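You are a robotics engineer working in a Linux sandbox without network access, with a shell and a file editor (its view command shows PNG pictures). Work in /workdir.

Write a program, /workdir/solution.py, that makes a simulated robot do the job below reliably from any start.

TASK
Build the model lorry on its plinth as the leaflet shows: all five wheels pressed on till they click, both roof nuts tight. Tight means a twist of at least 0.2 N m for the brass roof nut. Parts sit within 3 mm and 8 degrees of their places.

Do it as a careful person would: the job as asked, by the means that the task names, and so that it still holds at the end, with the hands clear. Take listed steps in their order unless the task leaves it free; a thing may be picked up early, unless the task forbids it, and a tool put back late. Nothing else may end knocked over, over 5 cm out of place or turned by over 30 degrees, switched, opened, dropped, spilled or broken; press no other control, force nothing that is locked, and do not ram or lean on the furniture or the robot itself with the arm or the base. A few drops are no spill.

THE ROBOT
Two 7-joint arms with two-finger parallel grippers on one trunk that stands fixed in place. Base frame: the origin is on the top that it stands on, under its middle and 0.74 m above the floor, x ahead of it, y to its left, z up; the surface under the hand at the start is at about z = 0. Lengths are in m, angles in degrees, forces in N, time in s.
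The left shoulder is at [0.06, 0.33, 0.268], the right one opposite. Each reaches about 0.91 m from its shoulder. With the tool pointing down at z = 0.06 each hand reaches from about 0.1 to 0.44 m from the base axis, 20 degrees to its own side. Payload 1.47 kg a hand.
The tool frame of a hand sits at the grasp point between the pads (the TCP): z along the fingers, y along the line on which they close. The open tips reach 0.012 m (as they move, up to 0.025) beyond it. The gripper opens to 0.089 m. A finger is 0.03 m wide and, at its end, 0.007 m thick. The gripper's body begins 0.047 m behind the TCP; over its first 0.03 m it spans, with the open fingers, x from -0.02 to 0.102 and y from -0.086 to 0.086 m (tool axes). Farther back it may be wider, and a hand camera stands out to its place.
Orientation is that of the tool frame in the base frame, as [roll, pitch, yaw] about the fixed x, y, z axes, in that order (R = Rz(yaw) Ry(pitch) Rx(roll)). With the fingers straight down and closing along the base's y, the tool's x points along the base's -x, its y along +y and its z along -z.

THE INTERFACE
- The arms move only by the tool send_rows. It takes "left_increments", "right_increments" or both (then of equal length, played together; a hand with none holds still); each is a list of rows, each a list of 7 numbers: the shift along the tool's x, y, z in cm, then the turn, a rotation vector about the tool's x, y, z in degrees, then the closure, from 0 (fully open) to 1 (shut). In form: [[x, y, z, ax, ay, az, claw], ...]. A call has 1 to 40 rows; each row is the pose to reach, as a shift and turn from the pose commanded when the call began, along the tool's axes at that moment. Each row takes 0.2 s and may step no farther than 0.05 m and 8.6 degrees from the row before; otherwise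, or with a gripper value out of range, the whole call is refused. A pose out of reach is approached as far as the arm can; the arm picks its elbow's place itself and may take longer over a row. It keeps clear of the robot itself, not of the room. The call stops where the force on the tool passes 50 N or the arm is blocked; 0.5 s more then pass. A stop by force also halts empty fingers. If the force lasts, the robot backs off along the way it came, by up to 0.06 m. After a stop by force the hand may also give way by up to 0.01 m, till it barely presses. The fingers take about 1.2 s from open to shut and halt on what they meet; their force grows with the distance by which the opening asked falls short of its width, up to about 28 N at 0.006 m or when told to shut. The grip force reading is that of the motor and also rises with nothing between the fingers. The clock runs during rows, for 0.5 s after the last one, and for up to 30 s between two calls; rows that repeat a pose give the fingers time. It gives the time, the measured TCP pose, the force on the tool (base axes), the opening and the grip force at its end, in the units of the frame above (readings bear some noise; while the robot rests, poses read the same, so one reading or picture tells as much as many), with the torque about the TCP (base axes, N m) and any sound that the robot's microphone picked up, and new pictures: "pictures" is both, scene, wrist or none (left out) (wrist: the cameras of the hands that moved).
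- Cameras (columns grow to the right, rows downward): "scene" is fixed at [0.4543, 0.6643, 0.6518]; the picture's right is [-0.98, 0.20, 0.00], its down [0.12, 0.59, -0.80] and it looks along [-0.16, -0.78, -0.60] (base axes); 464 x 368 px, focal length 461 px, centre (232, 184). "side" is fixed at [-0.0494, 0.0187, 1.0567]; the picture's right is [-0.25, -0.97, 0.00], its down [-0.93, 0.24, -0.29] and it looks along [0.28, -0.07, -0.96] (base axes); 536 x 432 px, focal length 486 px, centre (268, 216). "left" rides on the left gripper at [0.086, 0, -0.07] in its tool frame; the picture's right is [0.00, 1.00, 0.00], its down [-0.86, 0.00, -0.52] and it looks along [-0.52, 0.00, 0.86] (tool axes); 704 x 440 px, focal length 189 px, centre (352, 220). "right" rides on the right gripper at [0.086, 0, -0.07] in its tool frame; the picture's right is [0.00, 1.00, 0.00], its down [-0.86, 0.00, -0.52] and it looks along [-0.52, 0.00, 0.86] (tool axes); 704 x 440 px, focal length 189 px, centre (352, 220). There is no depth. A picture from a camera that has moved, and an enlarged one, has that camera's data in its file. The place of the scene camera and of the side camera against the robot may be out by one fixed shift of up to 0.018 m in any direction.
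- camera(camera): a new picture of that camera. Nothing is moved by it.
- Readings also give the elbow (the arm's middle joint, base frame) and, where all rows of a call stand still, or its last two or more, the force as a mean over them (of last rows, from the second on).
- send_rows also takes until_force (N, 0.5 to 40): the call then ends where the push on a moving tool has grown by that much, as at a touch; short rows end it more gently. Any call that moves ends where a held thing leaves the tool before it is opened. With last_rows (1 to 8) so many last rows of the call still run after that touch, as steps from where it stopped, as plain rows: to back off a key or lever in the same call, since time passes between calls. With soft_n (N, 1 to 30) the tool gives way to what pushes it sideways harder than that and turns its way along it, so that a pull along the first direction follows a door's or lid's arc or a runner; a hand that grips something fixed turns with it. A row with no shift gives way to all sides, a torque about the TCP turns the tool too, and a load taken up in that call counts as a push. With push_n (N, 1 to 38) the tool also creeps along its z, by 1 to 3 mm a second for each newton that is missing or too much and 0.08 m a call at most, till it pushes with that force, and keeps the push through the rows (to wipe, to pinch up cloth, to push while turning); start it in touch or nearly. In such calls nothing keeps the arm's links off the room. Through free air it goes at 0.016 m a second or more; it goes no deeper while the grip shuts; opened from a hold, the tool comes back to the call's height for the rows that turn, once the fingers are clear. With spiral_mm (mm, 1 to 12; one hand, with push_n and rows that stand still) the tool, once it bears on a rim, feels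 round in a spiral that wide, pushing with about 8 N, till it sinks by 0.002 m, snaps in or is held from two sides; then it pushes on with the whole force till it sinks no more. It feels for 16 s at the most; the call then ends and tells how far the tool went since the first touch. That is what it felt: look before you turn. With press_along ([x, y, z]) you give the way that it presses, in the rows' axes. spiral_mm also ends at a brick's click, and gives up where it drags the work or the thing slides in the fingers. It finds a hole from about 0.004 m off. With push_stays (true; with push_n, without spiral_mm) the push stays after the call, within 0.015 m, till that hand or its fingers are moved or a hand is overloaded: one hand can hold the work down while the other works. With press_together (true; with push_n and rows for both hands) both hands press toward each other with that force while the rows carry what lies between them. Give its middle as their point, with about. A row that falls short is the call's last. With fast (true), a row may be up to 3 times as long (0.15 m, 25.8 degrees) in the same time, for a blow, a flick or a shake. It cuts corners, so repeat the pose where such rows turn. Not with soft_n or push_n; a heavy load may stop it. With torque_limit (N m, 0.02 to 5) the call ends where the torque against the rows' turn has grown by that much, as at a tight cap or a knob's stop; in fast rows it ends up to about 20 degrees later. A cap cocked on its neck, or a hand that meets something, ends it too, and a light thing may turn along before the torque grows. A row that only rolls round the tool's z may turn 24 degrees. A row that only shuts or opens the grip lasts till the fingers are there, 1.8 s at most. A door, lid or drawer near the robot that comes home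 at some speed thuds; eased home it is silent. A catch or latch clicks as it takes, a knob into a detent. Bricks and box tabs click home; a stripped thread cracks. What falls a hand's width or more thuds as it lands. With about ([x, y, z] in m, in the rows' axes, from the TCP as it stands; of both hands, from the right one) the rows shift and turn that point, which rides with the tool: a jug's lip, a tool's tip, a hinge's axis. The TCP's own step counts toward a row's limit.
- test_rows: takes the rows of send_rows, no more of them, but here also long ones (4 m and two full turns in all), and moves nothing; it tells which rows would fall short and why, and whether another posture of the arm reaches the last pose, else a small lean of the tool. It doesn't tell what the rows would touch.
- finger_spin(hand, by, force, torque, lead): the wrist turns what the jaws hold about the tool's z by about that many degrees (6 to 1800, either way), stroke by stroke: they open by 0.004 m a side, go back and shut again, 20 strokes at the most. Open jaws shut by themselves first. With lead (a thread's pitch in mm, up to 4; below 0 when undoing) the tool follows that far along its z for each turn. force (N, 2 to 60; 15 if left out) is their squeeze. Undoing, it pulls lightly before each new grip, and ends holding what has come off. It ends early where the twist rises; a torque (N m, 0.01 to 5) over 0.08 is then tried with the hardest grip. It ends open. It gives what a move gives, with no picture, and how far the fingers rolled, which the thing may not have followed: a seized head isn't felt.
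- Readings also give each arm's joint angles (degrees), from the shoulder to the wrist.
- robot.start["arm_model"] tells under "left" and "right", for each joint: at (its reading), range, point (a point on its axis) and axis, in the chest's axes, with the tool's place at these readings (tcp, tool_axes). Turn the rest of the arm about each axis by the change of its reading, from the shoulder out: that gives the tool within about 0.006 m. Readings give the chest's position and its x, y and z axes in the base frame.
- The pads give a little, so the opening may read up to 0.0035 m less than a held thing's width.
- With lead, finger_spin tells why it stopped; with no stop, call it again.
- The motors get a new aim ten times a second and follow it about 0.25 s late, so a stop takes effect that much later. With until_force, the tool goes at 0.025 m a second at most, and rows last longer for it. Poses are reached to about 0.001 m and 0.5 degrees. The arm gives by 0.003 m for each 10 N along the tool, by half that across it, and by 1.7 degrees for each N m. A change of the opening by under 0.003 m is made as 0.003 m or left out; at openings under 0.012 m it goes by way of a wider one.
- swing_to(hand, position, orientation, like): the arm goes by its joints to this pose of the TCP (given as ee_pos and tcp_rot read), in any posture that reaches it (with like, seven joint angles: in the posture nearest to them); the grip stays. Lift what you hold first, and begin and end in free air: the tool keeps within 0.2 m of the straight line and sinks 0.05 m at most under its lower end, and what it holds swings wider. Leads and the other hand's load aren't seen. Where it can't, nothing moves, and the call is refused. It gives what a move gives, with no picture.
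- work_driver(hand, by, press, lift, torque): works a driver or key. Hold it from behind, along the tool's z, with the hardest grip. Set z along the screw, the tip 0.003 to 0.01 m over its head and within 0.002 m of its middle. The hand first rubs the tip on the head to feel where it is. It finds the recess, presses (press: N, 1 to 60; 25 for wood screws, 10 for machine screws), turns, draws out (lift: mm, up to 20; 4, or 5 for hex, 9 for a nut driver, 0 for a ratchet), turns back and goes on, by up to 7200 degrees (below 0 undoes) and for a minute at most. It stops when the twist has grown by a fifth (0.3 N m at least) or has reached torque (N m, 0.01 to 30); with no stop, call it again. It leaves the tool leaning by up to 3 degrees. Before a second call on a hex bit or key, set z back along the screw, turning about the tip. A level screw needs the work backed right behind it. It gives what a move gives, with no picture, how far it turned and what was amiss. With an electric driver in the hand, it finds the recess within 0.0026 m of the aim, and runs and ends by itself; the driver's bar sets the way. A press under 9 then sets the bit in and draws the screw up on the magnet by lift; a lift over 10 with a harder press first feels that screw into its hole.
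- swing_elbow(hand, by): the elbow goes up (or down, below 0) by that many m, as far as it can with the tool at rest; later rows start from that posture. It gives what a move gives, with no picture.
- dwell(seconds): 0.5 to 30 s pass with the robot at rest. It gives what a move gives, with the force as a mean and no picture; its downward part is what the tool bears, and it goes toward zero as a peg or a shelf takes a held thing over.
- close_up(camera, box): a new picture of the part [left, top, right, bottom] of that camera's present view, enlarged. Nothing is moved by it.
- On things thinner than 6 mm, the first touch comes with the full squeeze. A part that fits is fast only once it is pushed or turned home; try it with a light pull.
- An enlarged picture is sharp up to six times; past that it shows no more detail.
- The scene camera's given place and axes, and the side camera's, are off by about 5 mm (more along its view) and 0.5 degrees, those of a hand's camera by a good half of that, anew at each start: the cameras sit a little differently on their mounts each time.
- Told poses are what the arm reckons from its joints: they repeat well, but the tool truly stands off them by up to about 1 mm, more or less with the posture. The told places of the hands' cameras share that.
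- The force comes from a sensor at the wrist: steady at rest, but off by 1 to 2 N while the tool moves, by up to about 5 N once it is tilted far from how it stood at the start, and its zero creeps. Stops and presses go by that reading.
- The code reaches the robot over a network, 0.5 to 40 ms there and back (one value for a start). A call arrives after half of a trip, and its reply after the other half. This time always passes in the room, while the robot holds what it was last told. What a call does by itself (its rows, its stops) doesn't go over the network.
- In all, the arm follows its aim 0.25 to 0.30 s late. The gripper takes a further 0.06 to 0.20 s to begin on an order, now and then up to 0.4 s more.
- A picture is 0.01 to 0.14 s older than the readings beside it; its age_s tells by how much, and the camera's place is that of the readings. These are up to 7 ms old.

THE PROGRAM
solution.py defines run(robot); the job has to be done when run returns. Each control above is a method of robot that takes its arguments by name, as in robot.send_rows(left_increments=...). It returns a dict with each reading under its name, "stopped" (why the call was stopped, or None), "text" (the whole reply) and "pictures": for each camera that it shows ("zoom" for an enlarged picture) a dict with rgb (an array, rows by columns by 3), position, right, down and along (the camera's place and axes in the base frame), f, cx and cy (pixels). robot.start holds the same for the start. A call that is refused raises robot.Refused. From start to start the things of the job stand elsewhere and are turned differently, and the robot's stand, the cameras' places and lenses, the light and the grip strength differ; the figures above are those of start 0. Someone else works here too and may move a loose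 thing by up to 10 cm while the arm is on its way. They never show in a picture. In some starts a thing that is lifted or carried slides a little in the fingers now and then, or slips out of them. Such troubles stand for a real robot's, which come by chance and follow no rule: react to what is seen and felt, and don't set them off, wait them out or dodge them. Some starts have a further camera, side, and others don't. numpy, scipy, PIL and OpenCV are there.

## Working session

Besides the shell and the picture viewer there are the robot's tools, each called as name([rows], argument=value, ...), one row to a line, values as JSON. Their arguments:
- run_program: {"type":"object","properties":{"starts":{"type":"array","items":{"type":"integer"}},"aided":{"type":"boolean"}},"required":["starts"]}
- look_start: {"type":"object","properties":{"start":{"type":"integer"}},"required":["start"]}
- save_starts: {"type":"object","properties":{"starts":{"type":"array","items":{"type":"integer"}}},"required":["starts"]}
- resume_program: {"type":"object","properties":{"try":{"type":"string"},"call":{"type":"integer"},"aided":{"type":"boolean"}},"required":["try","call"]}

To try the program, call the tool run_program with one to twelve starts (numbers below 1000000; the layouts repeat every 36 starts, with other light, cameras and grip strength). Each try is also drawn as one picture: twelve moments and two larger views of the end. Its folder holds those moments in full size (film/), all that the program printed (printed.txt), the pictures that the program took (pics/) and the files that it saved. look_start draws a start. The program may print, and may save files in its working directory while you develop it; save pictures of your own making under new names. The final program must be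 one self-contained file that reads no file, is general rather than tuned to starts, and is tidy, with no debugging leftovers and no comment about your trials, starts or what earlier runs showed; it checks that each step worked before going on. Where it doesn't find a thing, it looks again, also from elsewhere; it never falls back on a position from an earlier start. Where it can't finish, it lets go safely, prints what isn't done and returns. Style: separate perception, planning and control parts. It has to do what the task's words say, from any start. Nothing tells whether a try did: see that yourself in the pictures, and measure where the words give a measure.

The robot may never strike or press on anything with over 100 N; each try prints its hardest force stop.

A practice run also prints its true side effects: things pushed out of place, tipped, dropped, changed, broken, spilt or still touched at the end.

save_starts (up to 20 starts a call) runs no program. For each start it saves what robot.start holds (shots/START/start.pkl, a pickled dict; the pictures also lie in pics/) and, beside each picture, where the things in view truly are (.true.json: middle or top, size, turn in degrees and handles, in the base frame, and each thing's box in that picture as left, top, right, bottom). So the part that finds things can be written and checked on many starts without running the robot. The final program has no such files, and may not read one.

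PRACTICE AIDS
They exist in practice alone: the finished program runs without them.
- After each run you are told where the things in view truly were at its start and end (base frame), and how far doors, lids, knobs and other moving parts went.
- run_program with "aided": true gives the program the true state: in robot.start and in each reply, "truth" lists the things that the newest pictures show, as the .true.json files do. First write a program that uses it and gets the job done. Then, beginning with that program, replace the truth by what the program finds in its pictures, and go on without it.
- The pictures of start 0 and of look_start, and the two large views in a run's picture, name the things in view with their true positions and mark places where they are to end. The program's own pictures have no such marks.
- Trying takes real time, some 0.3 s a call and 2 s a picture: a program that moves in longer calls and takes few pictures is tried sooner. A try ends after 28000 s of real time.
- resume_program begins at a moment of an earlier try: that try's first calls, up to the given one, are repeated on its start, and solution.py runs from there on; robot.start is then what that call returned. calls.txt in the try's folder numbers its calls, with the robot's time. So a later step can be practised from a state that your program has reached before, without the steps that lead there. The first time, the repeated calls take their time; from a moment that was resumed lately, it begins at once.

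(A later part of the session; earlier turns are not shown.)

```bash
cd /workdir && cat src/c1_edges.py src/c2_search.py src/c3_room.py src/c4_bench.py
```

```text
# ======================================================================================
# Perception
# ======================================================================================

EDGE_BIAS = 0.25 * MM

# The table top as a camera usually shows it: the logarithms of green over red and over blue, and of green.
TABLE_TINT = np.array([0.21, 0.17])
TABLE_LIGHT = 4.7
HUES = {"teal": 52 * DEG, "purple": 160 * DEG, "red": -140 * DEG, "yellow": -72 * DEG}


class View:
    """A picture with the pose of its camera (x right, y down, z along), the hand in it and what blocks it."""

    def __init__(self, rgb, camera, focal, centre, hand):
        self.rgb = rgb
        self.camera = camera
        self.focal = focal
        self.centre = np.asarray(centre, float)
        self.hand = hand
        self.blockers = []
        self.size = np.array(rgb.shape[1::-1])
        self.tone = np.log(rgb.astype(np.float32) + 25)

    def project(self, points):
        local = carry(inverse(self.camera), points)
        depth = np.maximum(local[..., 2:], 1e-3)
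        return self.centre + self.focal * local[..., :2] / depth

    def inside(self, pixels, border=0):
        return ((pixels >= border) & (pixels <= self.size - 1 - border)).all(-1)

    def rays(self, pixels):
        flat = (np.asarray(pixels, float) - self.centre) / self.focal
        return np.concatenate([flat, np.ones(flat.shape[:-1] + (1,))], -1) @ self.camera[:3, :3].T

    def on_level(self, pixels, height):
        rays = self.rays(pixels)
        return self.camera[:3, 3] + rays * (height - self.camera[2, 3]) / np.minimum(rays[..., 2:], -1e-6)

    def pixel_size(self, point):
        return carry(inverse(self.camera), point)[2] / self.focal

    @cached_property
    def fingers(self):
        """Which pixels the hand itself may take up."""
        return self.covered([self.hand], 3 * MM)

    @cached_property
    def against_table(self):
        """How each pixel differs from the green table top in hue, in richness and in light."""
        tone = np.log(cv2.GaussianBlur(self.rgb.astype(np.float32), (0, 0), 1.0) + 4)
        light = tone[..., 1]
        tint = light[..., None] - tone[..., ::2]
        samples, levels = tint[::3, ::3].reshape(-1, 2), light[::3, ::3].ravel()
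        greenish = (samples.sum(1) > 0.24) & (levels > 3.4) & ~self.fingers[::3, ::3].ravel()
        green, level = TABLE_TINT, TABLE_LIGHT
        for width in (0.1, 0.07, 0.05, 0.04, 0.04):
            weights = np.r_[greenish * np.exp(-0.5 * ((samples - green) ** 2).sum(1) / width**2), 20]
            green = np.average(np.vstack([samples, TABLE_TINT]), 0, weights)
            level = np.average(np.r_[levels, TABLE_LIGHT], 0, weights)
        tint = tint - green
        return tint @ unit(green[::-1] * [1, -1]), tint @ unit(green), light - level

    @cached_property
    def bare(self):
        """Which pixels show the bare table top."""
        hue, richness, light = self.against_table
        stray = np.hypot(hue / 0.075, richness / np.where(richness > 0, 0.16, 0.11))
        return ndimage.binary_opening((stray < 1) & (light > -1.2) & (light < 0.55), np.ones((3, 3)))

    @cached_property
    def filled(self):
        """Which pixels show anything but the table top, small holes in things included."""
        return ndimage.binary_fill_holes(~self.bare)

    @cached_property
    def _colours(self):
        hue, richness, light = self.against_table
        richness = richness + np.linalg.norm(TABLE_TINT)
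        angle, strength = np.arctan2(hue, richness), np.hypot(hue, richness)
        masks = {name: (strength > 0.15) & (np.abs(wrap(angle - middle)) < 33 * DEG) for name, middle in HUES.items()}
        masks["dark"] = (strength < 0.17 - 0.3 * np.minimum(light + 0.7, 0)) & (light < 0.3)
        masks["pale"] = (strength < 0.3) & (richness < 0.2) & (light > 0.1)
        return masks

    def showing(self, kind):
        """Which pixels show one of a kind's colours."""
        return np.any([self._colours[name] for name in kind.colours.split()], 0)

    @cached_property
    def open_table(self):
        """The wide, even stretches of bare table top: no look-alike with an edge round it counts."""
        hue, _, light = self.against_table
        even = (np.abs(hue) < 0.05) & (ndimage.gaussian_gradient_magnitude(light, 0.8) < 0.035)
        labels, _ = ndimage.label(ndimage.binary_opening(self.bare & even, np.ones((3, 3))))
        return ndimage.binary_dilation((labels > 0) & (np.bincount(labels.ravel())[labels] > 2500)) & self.bare

    def silhouette(self, shape, where, shrink=1):
        """The pixels that a shape covers, in a picture made smaller by a whole factor."""
        canvas = np.zeros((self.size[::-1] + shrink - 1) // shrink, np.uint8)
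        pixels = np.clip(self.project(carry(where, shape.corners)) / shrink, -4000, 4000)
        for hull in np.split(np.rint(pixels * 16).astype(np.int32), np.cumsum([len(h) for h in shape.hulls])[:-1]):
            cv2.fillConvexPoly(canvas, cv2.convexHull(hull), 1, shift=4)
        return canvas.astype(bool)

    def covered(self, drawn, margin):
        """The pixels that some shapes cover or come near to."""
        mask = np.zeros(self.size[::-1], np.uint8)
        for shape, where in drawn:
            width = 1 + 2 * int(np.ceil(margin / max(self.pixel_size(where[:3, 3]), 0.15 * MM)))
            mask |= cv2.dilate(self.silhouette(shape, where).astype(np.uint8), np.ones((width, width), np.uint8))
        return mask > 0

    def core(self, shape, where, margin):
        """The pixels well within a shape's silhouette."""
        width = 1 + 2 * int(np.ceil(margin / max(self.pixel_size(where[:3, 3]), 0.15 * MM)))
        return cv2.erode(self.silhouette(shape, where).astype(np.uint8), np.ones((width, width), np.uint8)) > 0

    def missing(self, shape, where):
        """The share of a shape's silhouette in which the bare table top shows instead."""
        core = self.core(shape, where, 1.5 * MM)
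        return np.count_nonzero(core & ~self.filled & ~self.fingers) / max(np.count_nonzero(core), 1)

    def blocked(self, points):
        hidden = np.zeros(len(points), bool)
        for shape, where, skin in self.blockers:
            back = inverse(where)
            hidden |= shape.hides(carry(back, points), carry(back, self.camera[:3, 3]), skin)
        return hidden

    def likeness(self, kind, where):
        """The share of a thing's visible surface that shows its colours."""
        points = kind.shape.surface[::1 + len(kind.shape.surface) // 700]
        points = carry(where, points[~kind.shape.hides(points, carry(inverse(where), self.camera[:3, 3]))])
        pixels = self.project(points[~self.blocked(points)])
        columns, rows = np.rint(pixels[self.inside(pixels)]).astype(int).T
        return np.count_nonzero(self.showing(kind)[rows, columns]) / max(len(rows), 1)

    def edges(self, shape, where):
        """The visible edge points of a shape (own frame), their pixels and their normals in the picture."""
        eye = carry(inverse(where), self.camera[:3, 3])
        points, tangents = shape.outline(eye)
        steep = np.abs((unit(eye - points) * tangents).sum(1)) > 0.97
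        keep = self.inside(self.project(carry(where, points)), 3) & ~steep
        points, tangents = points[keep], tangents[keep]
        keep = ~shape.hides(points, eye) & ~self.blocked(carry(where, points))
        points, tangents = points[keep], tangents[keep]
        pixels = self.project(carry(where, points))
        along = unit(self.project(carry(where, points + 0.1 * MM * tangents)) - pixels)
        return points, pixels, along[:, ::-1] * [1, -1]

    def contrast(self, pixels, normals, reach):
        """The steps in colour met along each normal within reach pixels: offsets and strengths (0 to 1)."""
        offsets = np.arange(-reach - 4, reach + 5)
        along = normals[:, ::-1] * [-1, 1]
        profile = 0
        for slide in (-1.5, 0, 1.5):
            spots = (pixels + slide * along)[:, None] + offsets[:, None] * normals[:, None]
            profile = profile + cv2.remap(self.tone, spots.astype(np.float32), None, cv2.INTER_LINEAR,
                                          borderMode=cv2.BORDER_REPLICATE) / 3
        slope = np.linalg.norm(ndimage.gaussian_filter1d(profile, 0.9, axis=1, order=1), axis=2)[:, 3:-3]
        before, middle, after = slope[:, :-2], slope[:, 1:-1], slope[:, 2:]
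        peak = (middle >= before) & (middle > after)
        nudge = 0.5 * (before - after) / np.minimum(before - 2 * middle + after, -1e-9)
        return offsets[4:-4] + np.where(peak, nudge, 0), np.where(peak, middle**2 / (middle**2 + 0.04**2), 0)


@dataclass
class Fit:
    """A fitted pose and the share of the shape's edges that the picture bears out."""
    pose: np.ndarray
    support: float


def fit_edges(view, shape, guess, spread, reach, axes=np.eye(3), start=None):
    """Fit a shape's pose to the edges in a view.

    spread tells how far the pose may be off the guess, as shifts along the axes and turns about them;
    reach is how far edges are sought from the start, which is the guess unless another is given.
    """
    whiten = np.kron(np.eye(2), axes.T @ guess[:3, :3]) / np.maximum(spread, 1e-6)[:, None]
    prior = whiten.T @ whiten
    where = guess if start is None else start
    for narrowing in (1.0, 0.4, 0.0):
        points, pixels, normals = view.edges(shape, where)
        if len(points) < 12:
            return Fit(guess, 0.0)
        width = np.clip(narrowing * reach / view.pixel_size(carry(where, points.mean(0))), 2.5, 80)
        offsets, strengths = view.contrast(pixels, normals, int(width) + 1)
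        moved = [view.project(carry(where @ from_twist(step), points)) for step in 1e-5 * np.eye(6)]
        slopes = ((np.array(moved) - pixels) * normals).sum(2).T / 1e-5
        so_far, step, index = to_twist(inverse(guess) @ where), np.zeros(6), np.arange(len(slopes))
        for sigma in np.maximum(width * np.geomspace(0.6, 0.25, 8), 0.8):
            votes = strengths * np.exp(-0.5 * ((offsets - (slopes @ step)[:, None]) / sigma) ** 2)
            best = votes.argmax(1)
            pull = slopes.T * votes[index, best] / (2 * sigma) ** 2
            step = np.linalg.solve(pull @ slopes + prior, pull @ offsets[index, best] - prior @ so_far)
        where = where @ from_twist(step)
    return Fit(where, float(votes.max(1).mean()))


def track(view, shape, guess, spread, axes=np.eye(3), reach=3 * MM, enough=0.7):
    """The best fit near a guess; unless the first one is good enough, others are begun where the guess is in doubt."""
    best = fit_edges(view, shape, guess, spread, reach, axes)
    doubts = spread * np.repeat([1, shape.radius], 3) / reach
    for count, index, sign in itertools.product((1, 2), np.argsort(-doubts), (-1, 1)):
        if best.support < enough and doubts[index] > 0.8 * count:
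            twist = np.eye(6)[index] * sign * count * 1.3 * spread / doubts
            start = guess @ from_twist(np.kron(np.eye(2), guess[:3, :3].T @ axes) @ twist)
            best = max(best, fit_edges(view, shape, guess, spread, reach, axes, start), key=lambda fit: fit.support)
    again = fit_edges(view, shape, guess, spread, MM, axes, best.pose)
    return again if again.support > 0.9 * best.support else best


def settle_depth(view, shape, guess, fitted, spread, axes):
    """Slide a fitted pose along the line of sight, where one picture tells little, to agree with the guess."""
    middle = carry(fitted, shape.middle)
    sight = middle - view.camera[:3, 3]
    doubt = np.linalg.norm(sight) * EDGE_BIAS / shape.radius
    along, off = unit(sight) @ axes / spread[:3], (middle - carry(guess, shape.middle)) @ axes / spread[:3]
    return shifted(fitted, -unit(sight) * (along @ off) / (along @ along + doubt**-2))


def find_mount(view, tool, opening):
    """How the camera truly sits on the hand, from where it sees the fingers."""
    spread = np.array([4 * MM, 4 * MM, 4 * MM, 0.2 * DEG, 0.2 * DEG, 0.2 * DEG])
    view.blockers = []
    fit = track(view, draw_finger_edges(opening), tool, spread, tool[:3, :3], 3.5 * MM, enough=0.9)
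    return Fit(inverse(fit.pose) @ view.camera, fit.support)


ON_TABLE = np.array([5 * MM, 5 * MM, 0.5 * MM, 0.1 * DEG, 0.1 * DEG, 8 * DEG])


def find_patches(view, hidden):
    """The whole patches in a view that stand out from the table top, less thin cords and what is hidden."""
    scale = view.pixel_size(view.on_level(view.size / 2, 0))
    brush = cv2.getStructuringElement(cv2.MORPH_ELLIPSE, (1 + 2 * int(np.clip(3.2 * MM / scale, 2, 12)),) * 2)
    solid = ~view.bare & ~hidden
    holes, _ = ndimage.label(~solid)
    solid |= (np.bincount(holes.ravel()) * scale**2 < (9 * MM) ** 2)[holes]
    labels, count = ndimage.label(cv2.morphologyEx(solid.astype(np.uint8), cv2.MORPH_OPEN, brush))
    cut = np.r_[labels[0], labels[-1], labels[:, 0], labels[:, -1]]
    return [labels == label for label in range(1, count + 1) if label not in cut]


def centroid(mask):
    moments = cv2.moments(mask.astype(np.uint8))
    return np.array([moments["m10"], moments["m01"]]) / max(moments["m00"], 1)


def overlap(first, second):
    return np.count_nonzero(first & second) / max(np.count_nonzero(first | second), 1)


def match_outline(view, patch, hidden, shape, rest, shrink=3):
    """The places and turns on the table at which a shape, resting in a given way, covers a patch best."""
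    small, seen = patch[::shrink, ::shrink], ~hidden[::shrink, ::shrink]
    middle = carry(rest, shape.middle)
    spot = view.on_level(centroid(patch), middle[2])
    yaws = np.linspace(0, 2 * np.pi, int(np.clip(shape.radius / MM, 24, 90)), endpoint=False)
    poses, scores = [], []
    for yaw in yaws:
        where = pose(spot, turn(Z, yaw)) @ pose(-middle) @ rest
        drawn = view.silhouette(shape, where, shrink) & seen
        if not 0.3 < drawn.sum() / max(small.sum(), 1) < 3:
            return []
        poses.append(shifted(where, spot - view.on_level(centroid(drawn) * shrink, middle[2])))
        scores.append(overlap(view.silhouette(shape, poses[-1], shrink) & seen, small))
    scores = np.array(scores)
    peaks = (scores >= ndimage.maximum_filter1d(scores, len(yaws) // 8, mode="wrap")) & (scores > 0.55)
    return [poses[index] for index in np.argsort(-scores) if peaks[index]][:4]


def recognise(view, patch, hidden, shape, rests):
    """The pose at which a shape explains a patch best, scored by its edges and by its silhouette."""
    def judge(guess, enough):
        fit = track(view, shape, guess, ON_TABLE, reach=max(4 * MM, 0.06 * shape.radius), enough=enough)
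        fit.pose = slid(guess, fit.pose)
        drawn = view.silhouette(shape, fit.pose)
        shown = drawn.any() and np.mean(hidden[drawn]) < 0.25
        return Fit(fit.pose, shown * fit.support * overlap(drawn & ~hidden, patch) ** 2)

    fits = [judge(guess, 0) for rest in rests for guess in match_outline(view, patch, hidden, shape, rest)]
    fits += [judge(fit.pose, 0.7) for fit in fits if fit.support > 0.25 and shape.radius > 0.06]
    return max(fits, key=lambda fit: fit.support, default=Fit(np.eye(4), 0.0))


class Room:
    """What stands round the kit, as a map of heights that every glimpse of bare table cuts down."""

    CELL = 0.0125
    CORNER = np.array([-0.45, -1.25, 0.0])
    CELLS = (120, 184, 72)
    TALLEST = 0.28

    def __init__(self):
        self.spots = self.CORNER + np.moveaxis(np.indices(self.CELLS[:2] + (1,)), 0, -1)[:, :, 0] * self.CELL
        self.heights = np.full(self.CELLS[:2], self.TALLEST)
        self.field = None

    def carve(self, view, free):
        """Lower the map under every ray that ends on one of the free pixels."""
        for level in np.arange(0, self.TALLEST, self.CELL):
            points = self.spots + level * Z
            seen = cv2.remap(free.astype(np.uint8), view.project(points).astype(np.float32), None, cv2.INTER_NEAREST)
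            seen = (seen > 0) & (unit(points - view.camera[:3, 3])[..., 2] < -0.4)
            self.heights[seen] = np.minimum(self.heights[seen], level)

    def clear(self, points, margin):
        """Take off the map a thing that is known better, given points all over it."""
        outline = cv2.convexHull(np.rint((points - self.CORNER)[:, 1::-1] / self.CELL).astype(np.int32))
        footprint = cv2.fillConvexPoly(np.zeros(self.CELLS[:2], np.uint8), outline, 1)
        self.heights[ndimage.distance_transform_edt(footprint == 0) * self.CELL <= margin] = 0

    def top(self):
        """The table top's cells, and those behind it where the robot stands; beyond them are the walls."""
        labels, _ = ndimage.label(self.heights == 0)
        sizes = np.bincount(labels.ravel())
        cells = np.argwhere((labels > 0) & (sizes[labels] > 60))
        cells = np.vstack([cells, cells * [0, 1]])[:, ::-1].astype(np.int32)
        return cv2.fillConvexPoly(np.zeros(self.CELLS[:2], np.uint8), cv2.convexHull(cells), 1) > 0

    def settle(self):
        """Work out how far each place is from the room. Where the robot stands there is nothing but the robot."""
        robot = np.linalg.norm(self.spots[:, :, None] - FEET, axis=-1).min(-1) < 0.1
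        heights = np.where(robot | (self.spots[..., 0] < 0.03), 0, ndimage.grey_opening(self.heights, 2))
        heights = np.where(self.top(), heights, np.inf)
        solid = np.arange(self.CELLS[2]) * self.CELL < heights[..., None] - 1e-6
        self.field = (ndimage.distance_transform_edt(~solid) - 0.5) * self.CELL

    def open_spots(self, radius):
        """Spots before the robot with the table top seen for so far round them, and room for a hand above."""
        inside = ndimage.distance_transform_edt((self.heights == 0) & self.top()) * self.CELL
        roomy = (inside > radius) & (self.clearance(self.spots + 0.1 * Z) > 0.11) & (self.spots[..., 0] > 0.1 + radius)
        return self.spots[roomy]

    def clearance(self, points):
        if self.field is None:
            return np.full(points.shape[:-1], 1.0)
        cells = np.moveaxis((points - self.CORNER) / self.CELL, -1, 0)
        return ndimage.map_coordinates(self.field, cells, order=1, mode="nearest")


# How far a pose may be off what is known of it: shifts and turns.
LOOSE = np.array([4 * MM, 4 * MM, 0.6 * MM, 0.4 * DEG, 0.4 * DEG, 5 * DEG])
SEATED = np.array([1.5 * MM, 1.5 * MM, 2.5 * MM, 2 * DEG, 2 * DEG, 3 * DEG])
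ASKEW = np.array([2 * MM, 2 * MM, 2.5 * MM, 8 * DEG, 8 * DEG, 8 * DEG])
IN_HAND = np.array([0.7 * MM, 0.4 * MM, 3 * MM, 0.5 * DEG, 1.5 * DEG, 0.5 * DEG])
SLIPPED = np.array([3 * MM, 0.4 * MM, 6 * MM, 1 * DEG, 12 * DEG, 1 * DEG])


class Bench:
    """All that is known of the kit and of the room."""

    def __init__(self):
        self.things = [Thing(kind) for kind in KIT]
        self.room = Room()
        self.chassis = self.all(CHASSIS)[0]
        for slot in SLOTS:
            self.things.append(Thing(slot.kind))
            self.things[-1].put(slot.pose(), self.bearer(slot))

    def all(self, kind):
        return [thing for thing in self.things if thing.kind is kind]

    @property
    def lost(self):
        return [thing for thing in self.things if thing.mounting is None]

    @property
    def placed(self):
        return [thing for thing in self.things if thing.root.mounting is not None]

    @property
    def standing(self):
        return [thing for thing in self.placed if thing.bearer is None]

    def bearer(self, place):
        return self.all(place.bearer)[0] if place.bearer else None

    def where(self, place, out=0.0):
        return self.bearer(place).pose @ place.pose(out) if place.bearer else place.pose(out)

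    def goal(self, place, part, out=0.0):
        """A part's pose so far out of a place, turned as little as can be from how it is now."""
        goals = self.where(place, out) @ part.kind.twins
        return goals[np.einsum("nij,ij->n", goals[:, :3, :3], part.pose[:3, :3]).argmax()]

    def misfit(self, place, part):
        """How far a part is out along the way into a place, how far off that way, and how far turned."""
        goal = self.goal(place, part)
        way = unit(self.where(place, 1.0)[:3, 3] - goal[:3, 3])
        shift = part.pose[:3, 3] - goal[:3, 3]
        tilt = np.arccos(np.clip(goal[:3, 2] @ part.pose[:3, 2], -1, 1))
        return shift @ way, np.linalg.norm(np.cross(shift, way)), tilt if part.kind.turns > 2 else gap(goal, part.pose)[1]

    def occupant(self, place):
        """The part that sits in a place, or that waits there to be made fast."""
        for part in self.bearer(place).load:
            if part.kind is place.kind:
                out, aside, turned = self.misfit(place, part)
                if -4 * MM < out < (2.8 + 2 * place.short) * MM and aside < 2.8 * MM and turned < (7 + 2.5 * place.short) * DEG:
                    return part
        return None

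    def level(self):
        for thing in self.standing:
            thing.pose = thing.kind.levelled(thing.pose)

    def drawn(self, without=()):
        return [(thing.kind.shape, thing.pose) for thing in self.placed if thing not in without]

    def surface(self, near, without=(), within=0.16):
        """Points all over the things round a point."""
        points = np.vstack([np.zeros((0, 3))] + [carry(where, shape.surface) for shape, where in self.drawn(without)
                                                 if np.linalg.norm(where[:3, 3] - near) < within + 2 * shape.radius])
        return points[np.linalg.norm(points - near, axis=1) < within]

    def _stage(self, view, thing):
        """Tell a view what may hide a thing and its load from it."""
        view.blockers = [(*view.hand, -1.5 * MM)] + [
            (shape, where, 0.5 * MM) for shape, where in self.drawn(thing.family)
            if np.linalg.norm(where[:3, 3] - thing.pose[:3, 3]) < 0.06 + shape.radius + thing.kind.shape.radius]

    def measure(self, view, thing, spread, axes=np.eye(3), needed=0.33):
        """Bring a thing's pose up to date from a view. Tells whether it was found near where it was taken to be."""
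        self._stage(view, thing)
        shape, guess = thing.whole, thing.pose if thing.bearer else thing.kind.levelled(thing.pose)
        fit = track(view, shape, guess, spread, axes)
        missing, likeness = view.missing(shape, fit.pose), view.likeness(thing.kind, fit.pose)
        fit.pose = settle_depth(view, shape, guess, fit.pose, spread, axes)
        trace("measure", thing, fit, missing, likeness)
        if fit.support < needed or missing > 0.002 / shape.radius + 0.02 or likeness < 0.25 and not thing.load:
            return False
        thing.pose = fit.pose
        return True

    def forget_moved(self, view):
        """Give up the poses of things where a wide view shows the bare table instead. Tells which."""
        moved = []
        for thing in self.standing:
            core = view.core(thing.whole, thing.pose, 5 * MM)
            if np.count_nonzero(core & view.open_table) > max(0.015 * np.count_nonzero(core), 12):
                trace("forgot", thing.kind.name)
                thing.mark()
                thing.lose()
                moved.append(thing)
        return moved

    def strangers(self, view):
        """For each patch of a wide view that may be a part not yet known, points on the table that frame it."""
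        frames = []
        for patch in find_patches(view, view.covered(self.drawn() + [view.hand], 4 * MM)):
            pixels = np.argwhere(patch)[:, ::-1]
            middle, size = (pixels.min(0) + pixels.max(0)) / 2, np.ptp(pixels, axis=0)
            spot = view.on_level(middle, 0.01)
            extent = size.max() * view.pixel_size(spot)
            if 0.012 < extent < 0.45 and unit(spot - view.camera[:3, 3])[2] < -0.55:
                frames.append(view.camera[:3, 3] + view.rays(middle + np.outer([-1, 1], 0.62 * size + 5)))
        return frames

    def explains(self, view, point):
        """Whether a known thing covers the pixel of a point."""
        column, row = np.rint(view.project(point)).astype(int)
        return view.covered(self.drawn(), 2 * MM)[row, column]

    def identify(self, view):
        """Give a pose to each lost thing that a close view shows. One that has been lost since the start is upright."""
        view.blockers = [(*view.hand, -1.5 * MM)]
        hidden = view.covered(self.drawn() + [view.hand], 3 * MM)
        for patch in find_patches(view, hidden):
            patch = ndimage.binary_fill_holes(patch)
            if patch.sum() * view.pixel_size(view.on_level(centroid(patch), 0)) ** 2 < (12 * MM) ** 2:
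                continue
            fits = {}
            for kind, thing in {thing.kind: thing for thing in self.lost}.items():
                if view.showing(kind)[patch].mean() > 0.25:
                    upright = thing.last_seen is None or kind in (CHASSIS, WHEEL_RACK, BOARD_RACK)
                    fits[thing] = recognise(view, patch, hidden, thing.whole, kind.rests[:1] if upright else kind.rests)
            best = max(fits, key=lambda thing: fits[thing].support, default=None)
            trace("identify", fits)
            if best and fits[best].support > 0.3:
                best.put(fits[best].pose)

    def map_room(self, view):
        self.room.carve(view, view.open_table | view.covered(self.drawn(), 5 * MM) & ~view.covered([view.hand], 0))
        for thing in self.standing:
            self.room.clear(carry(thing.pose, thing.whole.corners), 0.025)


def trace(*details):
    pass
```

```bash
cd /workdir && cat src/d1_kinematics.py src/d2_reach.py
```

```text
# ======================================================================================
# Planning
# ======================================================================================

TRAVEL_LEVEL = 0.21
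LOOKOUT_LEVEL = 0.34
FLIGHT_FLOOR = 0.17
HOVER = 0.055


class Chain:
    """An arm's chain of joints, for whole arrays of postures at once."""

    # Ways to hold the arm, by how the wrist is turned: each a typical posture and the joint that stays as it is there.
    # The elbow out to a side gets round obstacles and the wrist's stop; the wrist turned over gets nearer to the foot.
    STYLES = {0: tuple(((0, -10 - abs(swing) / 4, swing, 115, 0, 75, 0), 2) for swing in (0, 40, -40)),
              1: (((0, -10, 0, 135, 163, -50, 0), 4),), -1: (((0, -10, 0, 135, -163, -50, 0), 4),)}
    TUCKED = {0: (0, -28, 0, 122, 0, 86), 1: (62, -24, -44, 122, 163, -77), -1: (-62, -24, 44, 122, -163, -77)}
    PARKED = np.array([0, -30, 0, 80, 0, 60, 0]) * DEG
    STRETCHED_ELBOW = 30 * DEG

    def __init__(self, start, side):
        model = start["arm_model"][side]
        chest = np.array(start["chest position"])
        self.zero = np.array(model["at"]) * DEG
        self.limits = np.array(model["range"]).T * DEG
        self.limits[0, 3] = self.STRETCHED_ELBOW
        self.points = np.array(model["point"]) + chest
        self.axes = unit(np.array(model["axis"]))
        self.tool = pose(np.array(model["tcp"]) + chest, straighten(np.transpose(model["tool_axes"])))
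        self.foot = self.points[0] * [1, 1, 0]
        self.column = np.array([(*self.foot[:2], level, radius) for level, radius in (
            (0, 0.066), (0.04, 0.06), (0.08, 0.06), (0.12, 0.062), (0.17, 0.085), (0.22, 0.103), (0.28, 0.11))])

    def forward(self, postures):
        """The tool's poses, and the points and axes of the joints."""
        rotations, shifts = np.tile(np.eye(3), (len(postures), 1, 1)), np.zeros((len(postures), 3))
        points, axes = [], []
        for point, axis, angles in zip(self.points, self.axes, (postures - self.zero).T[..., None, None]):
            points.append(rotations @ point + shifts)
            axes.append(rotations @ axis)
            cross = np.cross(np.eye(3), axis)
            rotations = rotations @ (np.eye(3) + np.sin(angles) * cross + (1 - np.cos(angles)) * (cross @ cross))
            shifts = points[-1] - rotations @ point
        frames = np.tile(np.eye(4), (len(postures), 1, 1))
        frames[:, :3, :3], frames[:, :3, 3] = rotations, shifts
        return frames @ self.tool, np.stack(points, 1), np.stack(axes, 1)

    def solve(self, tools, style):
        """Postures in one style for tool poses, and how far each keeps from the joints' limits."""
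        tools = np.asarray(tools)
        postures = np.tile(np.multiply(style[0], DEG), (len(tools), 1))
        seeds = self.forward(postures)[0]
        have, want = (where[:, :2, 3] - self.foot[:2] for where in (seeds, tools))
        postures[:, 0] = wrap(np.arctan2(want[:, 1], want[:, 0]) - np.arctan2(have[:, 1], have[:, 0]))
        seeds, _, axes = self.forward(postures)
        roll = Rotation.from_matrix(tools[:, :3, :3] @ seeds[:, :3, :3].transpose(0, 2, 1)).as_rotvec()
        postures[:, 6] = (roll * axes[:, 6]).sum(1)
        free = np.arange(7) != style[1]
        for _ in range(25):
            reached, points, axes = self.forward(postures)
            turns = Rotation.from_matrix(tools[:, :3, :3] @ reached[:, :3, :3].transpose(0, 2, 1)).as_rotvec()
            misses = np.c_[tools[:, :3, 3] - reached[:, :3, 3], turns]
            if np.abs(misses).max() < 1e-5:
                break
            slopes = np.concatenate([np.cross(axes, reached[:, None, :3, 3] - points), axes], 2)[:, free]
            steps = np.linalg.solve(slopes @ slopes.transpose(0, 2, 1) + 1e-5 * np.eye(6), slopes @ misses[..., None])
            postures[:, free] += steps[..., 0] / np.maximum(1, np.abs(steps).max(1) / 0.35)
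        postures[:, 6] = wrap(postures[:, 6])
        room = np.minimum(postures - self.limits[0], self.limits[1] - postures).min(1)
        return postures, np.where(np.abs(misses).max(1) < 1e-4, room, -np.inf)

    @staticmethod
    def wrist(posture):
        """Which way the wrist is turned over, if at all. That cannot change while the hand carries something."""
        return int(np.sign(posture[4])) if abs(posture[4]) > np.pi / 2 else 0

    def tucked(self, posture):
        """The hand drawn in and up on its present bearing, with its roll kept."""
        x, y, _ = self.forward(posture[None])[0][0, :3, 3] - self.foot
        return np.r_[np.multiply(self.TUCKED[self.wrist(posture)], DEG), posture[6]] + np.arctan2(y, x) * np.eye(7)[0]

    def parked(self, posture, loaded):
        """Up and out of the way; with a load the hand stays the way up that it is."""
        return np.r_[self.tucked(posture)[:6] if loaded else self.PARKED[:6], np.clip(posture[6], -2.5, 2.5)]

    def balls(self, postures):
        """Balls that cover the moving arm: their centres for each posture, their radii, and how many lie inboard."""
        tools, points, axes = self.forward(postures)
        upper = [points[:, 0] + share * (points[:, 2] - points[:, 0]) for share in (0.35, 0.7)] + [points[:, 3]]
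        fore = [points[:, 4] - back * axes[:, 4] for back in (0.28, 0.21, 0.14, 0.07, 0)]
        hand = HAND_BALLS[:, :3] @ tools[:, :3, :3].transpose(0, 2, 1) + tools[:, None, :3, 3]
        radii = np.r_[0.07, 0.06, 0.08, 0.055, 0.05, 0.045, 0.045, 0.05, HAND_BALLS[:, 3]]
        return np.concatenate([np.stack(upper + fore, 1), hand], 1), radii, 6


def skyline(points, cell=1.5 * MM):
    """The highest of the points over each spot."""
    points = points[np.argsort(-points[:, 2])]
    return points[np.unique(np.floor(points[:, :2] / cell) @ [1e4, 1], return_index=True)[1]]


def crowding(tool, opening, points):
    """The cost of bringing the hand straight down among some points: none with room to spare, infinite with none."""
    hand, back = draw_hand(round(opening, 4), with_camera=True), inverse(tool)
    corners = carry(tool, hand.corners).reshape(-1, 8, 3)
    lowest = corners[..., 2].min()
    if lowest < 1.3 * MM:
        return np.inf
    low, high = corners.min(1).T[..., None] - 4 * MM, corners.max(1).T[..., None] + 4 * MM
    x, y, z = np.ascontiguousarray(points.T)
    near = ((z > low[2]) & (x > low[0]) & (x < high[0]) & (y > low[1]) & (y < high[1])).any(0)
    local, below = carry(back, points[near]), carry(back, tool[:3, 3] - 100 * Z)
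    for skin, cost in ((3 * MM, 0.0), (1.3 * MM, 0.18)):
        if not len(local) or not len(local := local[hand.hides(local, below, -skin)]):
            return cost + 0.1 * (lowest < 2.4 * MM)
    return np.inf


@dataclass(eq=False)
class Stand:
    """An arm's way to a tool pose: from a gate at travel level to a hover, and straight down from there.

    above is the posture at the gate; sweep is how far the hand can roll on, once it is there.
    """
    arm: "Arm"
    tool: np.ndarray
    hover: np.ndarray
    gate: np.ndarray
    above: np.ndarray
    cost: float
    sweep: float = 0.0


def cheapest(options):
    return min(filter(None, options), key=lambda option: option.cost, default=None)


def with_sweeps(stands):
    """Of one arm's stands all round an upright axis, those from which the hand can roll on for long."""
    kept = []
    for stand in stands:
        alike = [other.above[6] for other in stands if np.abs(other.above - stand.above)[:6].max() < 3 * DEG]
        for ahead in sorted(np.subtract(alike, stand.above[6])):
            if 0 < ahead - stand.sweep < 20 * DEG:
                stand.sweep = ahead
        if stand.sweep > 130 * DEG:
            stand.cost += 0.5 * max(290 * DEG - stand.sweep, 0)
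            kept.append(stand)
    return kept


class Reach:
    """Finds postures and routes that keep an arm clear of the room and of the rest of the robot."""

    JOINT_ROOM = 4 * DEG
    CLEARANCE = 4 * MM
    RETREATS = (0.0, 0.06, 0.12)

    def __init__(self, bench, arms):
        self.bench = bench
        self.arms = arms
        self.shunned = []

    def other(self, arm):
        return next(each for each in self.arms if each is not arm)

    def modes(self):
        """Each arm with each way of turning its wrist, and what it costs to take to that."""
        return sorted(((0.15 * rank + 0.6 * abs(wrist), arm, wrist) for rank, arm in enumerate(self.arms)
                       for wrist in Chain.STYLES), key=lambda mode: mode[0])

    def clearance(self, arm, postures, other_posture=Chain.PARKED):
        """How far the arm keeps, in each posture, from the room and from the rest of the robot."""
        other = self.other(arm).chain
        centres, radii, inboard = arm.chain.balls(postures)
        other_centres, other_radii, _ = other.balls(other_posture[None])
        body = np.vstack([POLE_BALLS, other.column, np.c_[other_centres[0], other_radii]])
        gaps = self.bench.room.clearance(centres) - radii
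        for balls, first in ((body, 0), (arm.chain.column, inboard)):
            apart = np.linalg.norm(centres[:, first:, None] - balls[:, :3], axis=-1) - balls[:, 3]
            gaps[:, first:] = np.minimum(gaps[:, first:], apart.min(-1) - radii[first:])
        return gaps.min(1)

    def _strain(self, arm, paths, style):
        """For each path of tool poses, the posture at its end and how near to its limits the arm comes on it."""
        postures, room = arm.chain.solve(np.reshape(paths, (-1, 4, 4)), style)
        clearance = self.clearance(arm, postures).reshape(len(paths), -1).min(1)
        postures, room = postures.reshape(len(paths), -1, 7), room.reshape(len(paths), -1).min(1)
        sound = (room > self.JOINT_ROOM) & (clearance > self.CLEARANCE) & (np.ptp(postures[..., 6], axis=1) < 2)
        strain = 0.7 * (1 - np.clip(room / (20 * DEG), 0, 1)) + 1 - np.minimum(clearance / 0.04, 1)
        return postures[:, -1], np.where(sound, strain, np.inf)

    def _approach(self, tool, retreat):
        """The poses from a hover up to a gate that lies so far back from the nearest of the robot's feet."""
        away = min(((tool[:3, 3] - foot) * [1, 1, 0] for foot in FEET), key=np.linalg.norm)
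        lift = HOVER
        if retreat and tool[2, 3] < 0.05:
            lift = min(self.bench.surface(tool[:3, 3], within=0.08)[:, 2].max(initial=0) + 8 * MM, HOVER)
        hover = raised(tool, min(tool[2, 3] + lift, TRAVEL_LEVEL))
        gate = shifted(raised(tool, TRAVEL_LEVEL), retreat * unit(away))
        return hover, (hover + gate) / 2, gate

    def _passes(self, midway):
        return crowding(shifted(midway, -0.04 * Z), 0.06, self.bench.surface(midway[:3, 3])) < np.inf

    def stands(self, arm, wrist, tools):
        """For each of some tool poses the arm's best stand, or None."""
        found = [None] * len(tools)
        in_range = [index for index, tool in enumerate(tools) if np.linalg.norm(tool[:3, 3] - arm.chain.foot) < 0.92]
        for rank, style in enumerate(Chain.STYLES[wrist]):
            wanted = [index for index in in_range if not found[index] or found[index].cost > 0.7]
            low = dict(zip(wanted, self._strain(arm, [tools[index] for index in wanted], style)[1])) if wanted else {}
            for retreat in self.RETREATS:
                paths = {index: self._approach(tools[index], retreat) for index in low if low[index] < np.inf}
                if not paths:
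                    break
                for index, above, strain in zip(paths, *self._strain(arm, list(paths.values()), style)):
                    if strain < np.inf and (not retreat or self._passes(paths[index][1])):
                        cost = max(strain, low.pop(index)) + 0.2 * bool(rank) + 2 * retreat
                        stand = Stand(arm, tools[index], *paths[index][::2], above, cost)
                        found[index] = cheapest([found[index], stand])
        for stand in filter(None, found):
            stand.cost += self._misgiving(stand) + 0.02 * abs(stand.above[6] - arm.posture[6])
        return found

    def _misgiving(self, stand):
        """What speaks against a stand because others like it have led nowhere."""
        return sum(0.8 for bad in self.shunned if bad.arm is stand.arm and np.abs(bad.above - stand.above).max() < 25 * DEG)

    def best_stand(self, tools, opening, points, turning=False, modes=None):
        """The best stand of either arm at any of some tool poses, with the hand coming down among some points."""
        fitting = [(tool, cost) for tool in tools if (cost := crowding(tool, opening, points)) < np.inf]
        best = None
        for surcharge, arm, wrist in modes or self.modes():
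            if not best or surcharge < best.cost:
                stands = self.stands(arm, wrist, [tool for tool, _ in fitting])
                for stand, (_, cost) in zip(stands, fitting):
                    if stand:
                        stand.cost += cost + surcharge
                stands = list(filter(None, stands))
                best = cheapest([best, *(with_sweeps(stands) if turning else stands)])
        return best

    def lookouts(self, spot):
        """Stands from which a hand's camera has a spot of the table and its surroundings in view."""
        for arm in sorted(self.arms, key=lambda arm: bool(arm.held) + abs(np.linalg.norm(spot - arm.chain.foot) - 0.35)):
            x, y, _ = spot - arm.chain.foot
            bearing = np.arctan2(y, x)
            position = arm.chain.foot + np.clip(np.hypot(x, y), 0.24, 0.55) * turn(Z, bearing) @ X + LOOKOUT_LEVEL * Z
            yaws = bearing + (-1 if arm.posture[6] > 0 else 1) * np.array([90, 0, -90]) * DEG
            wrist = Chain.wrist(arm.posture) if arm.held else 0
            yield from filter(None, self.stands(arm, wrist, [pose(position, hand_down(yaw)) for yaw in yaws]))

    def routes(self, arm, goal):
        """Chains of postures that lead an arm to a goal through free air, the shortest first."""
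        def ways_out(posture):
            tool, tucked = arm.chain.forward(posture[None])[0][0], arm.chain.tucked(posture)
            lifted, room = arm.chain.solve([raised(tool, LOOKOUT_LEVEL)], Chain.STYLES[Chain.wrist(posture)][0])
            ways = [[], [tucked], [np.r_[tucked[:6], 0]]]
            return ways + ([[lifted[0]], [lifted[0], tucked]] if room[0] > 0 else [])

        chains = [np.array([arm.posture, *out, *back[::-1], goal])
                  for out, back in itertools.product(ways_out(arm.posture), ways_out(goal))]
        for chain in sorted(chains, key=lambda chain: (np.abs(np.diff(chain, axis=0)).max(1) + 0.3).sum()):
            path = np.vstack([np.linspace(first, last, 4 + int(np.abs(last - first).max() / (4 * DEG)))
                              for first, last in zip(chain, chain[1:])])
            centres, radii, _ = arm.chain.balls(path)
            lowest = (centres[..., 2] - radii).min(1)
            clearance = self.clearance(arm, path, self.other(arm).posture)
            if (clearance.min() > min(0.02, clearance[0] - 2 * MM, clearance[-1] - 2 * MM)
                    and lowest.min() > min(FLIGHT_FLOOR, lowest[0] - 5 * MM, lowest[-1] - 5 * MM)):
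                yield [leg for first, last in zip(chain, chain[1:]) for leg in self._legs(arm, first, last)]

    def _legs(self, arm, first, last):
        """A move by the joints, cut into pieces in which the tool keeps near to a straight line."""
        places = arm.chain.forward(np.linspace(first, last, 9))[0][:, :3, 3]
        if np.linalg.norm(places - np.linspace(places[0], places[-1], 9), axis=1).max() < 0.12:
            return [last]
        return self._legs(arm, first, (first + last) / 2) + self._legs(arm, (first + last) / 2, last)
```

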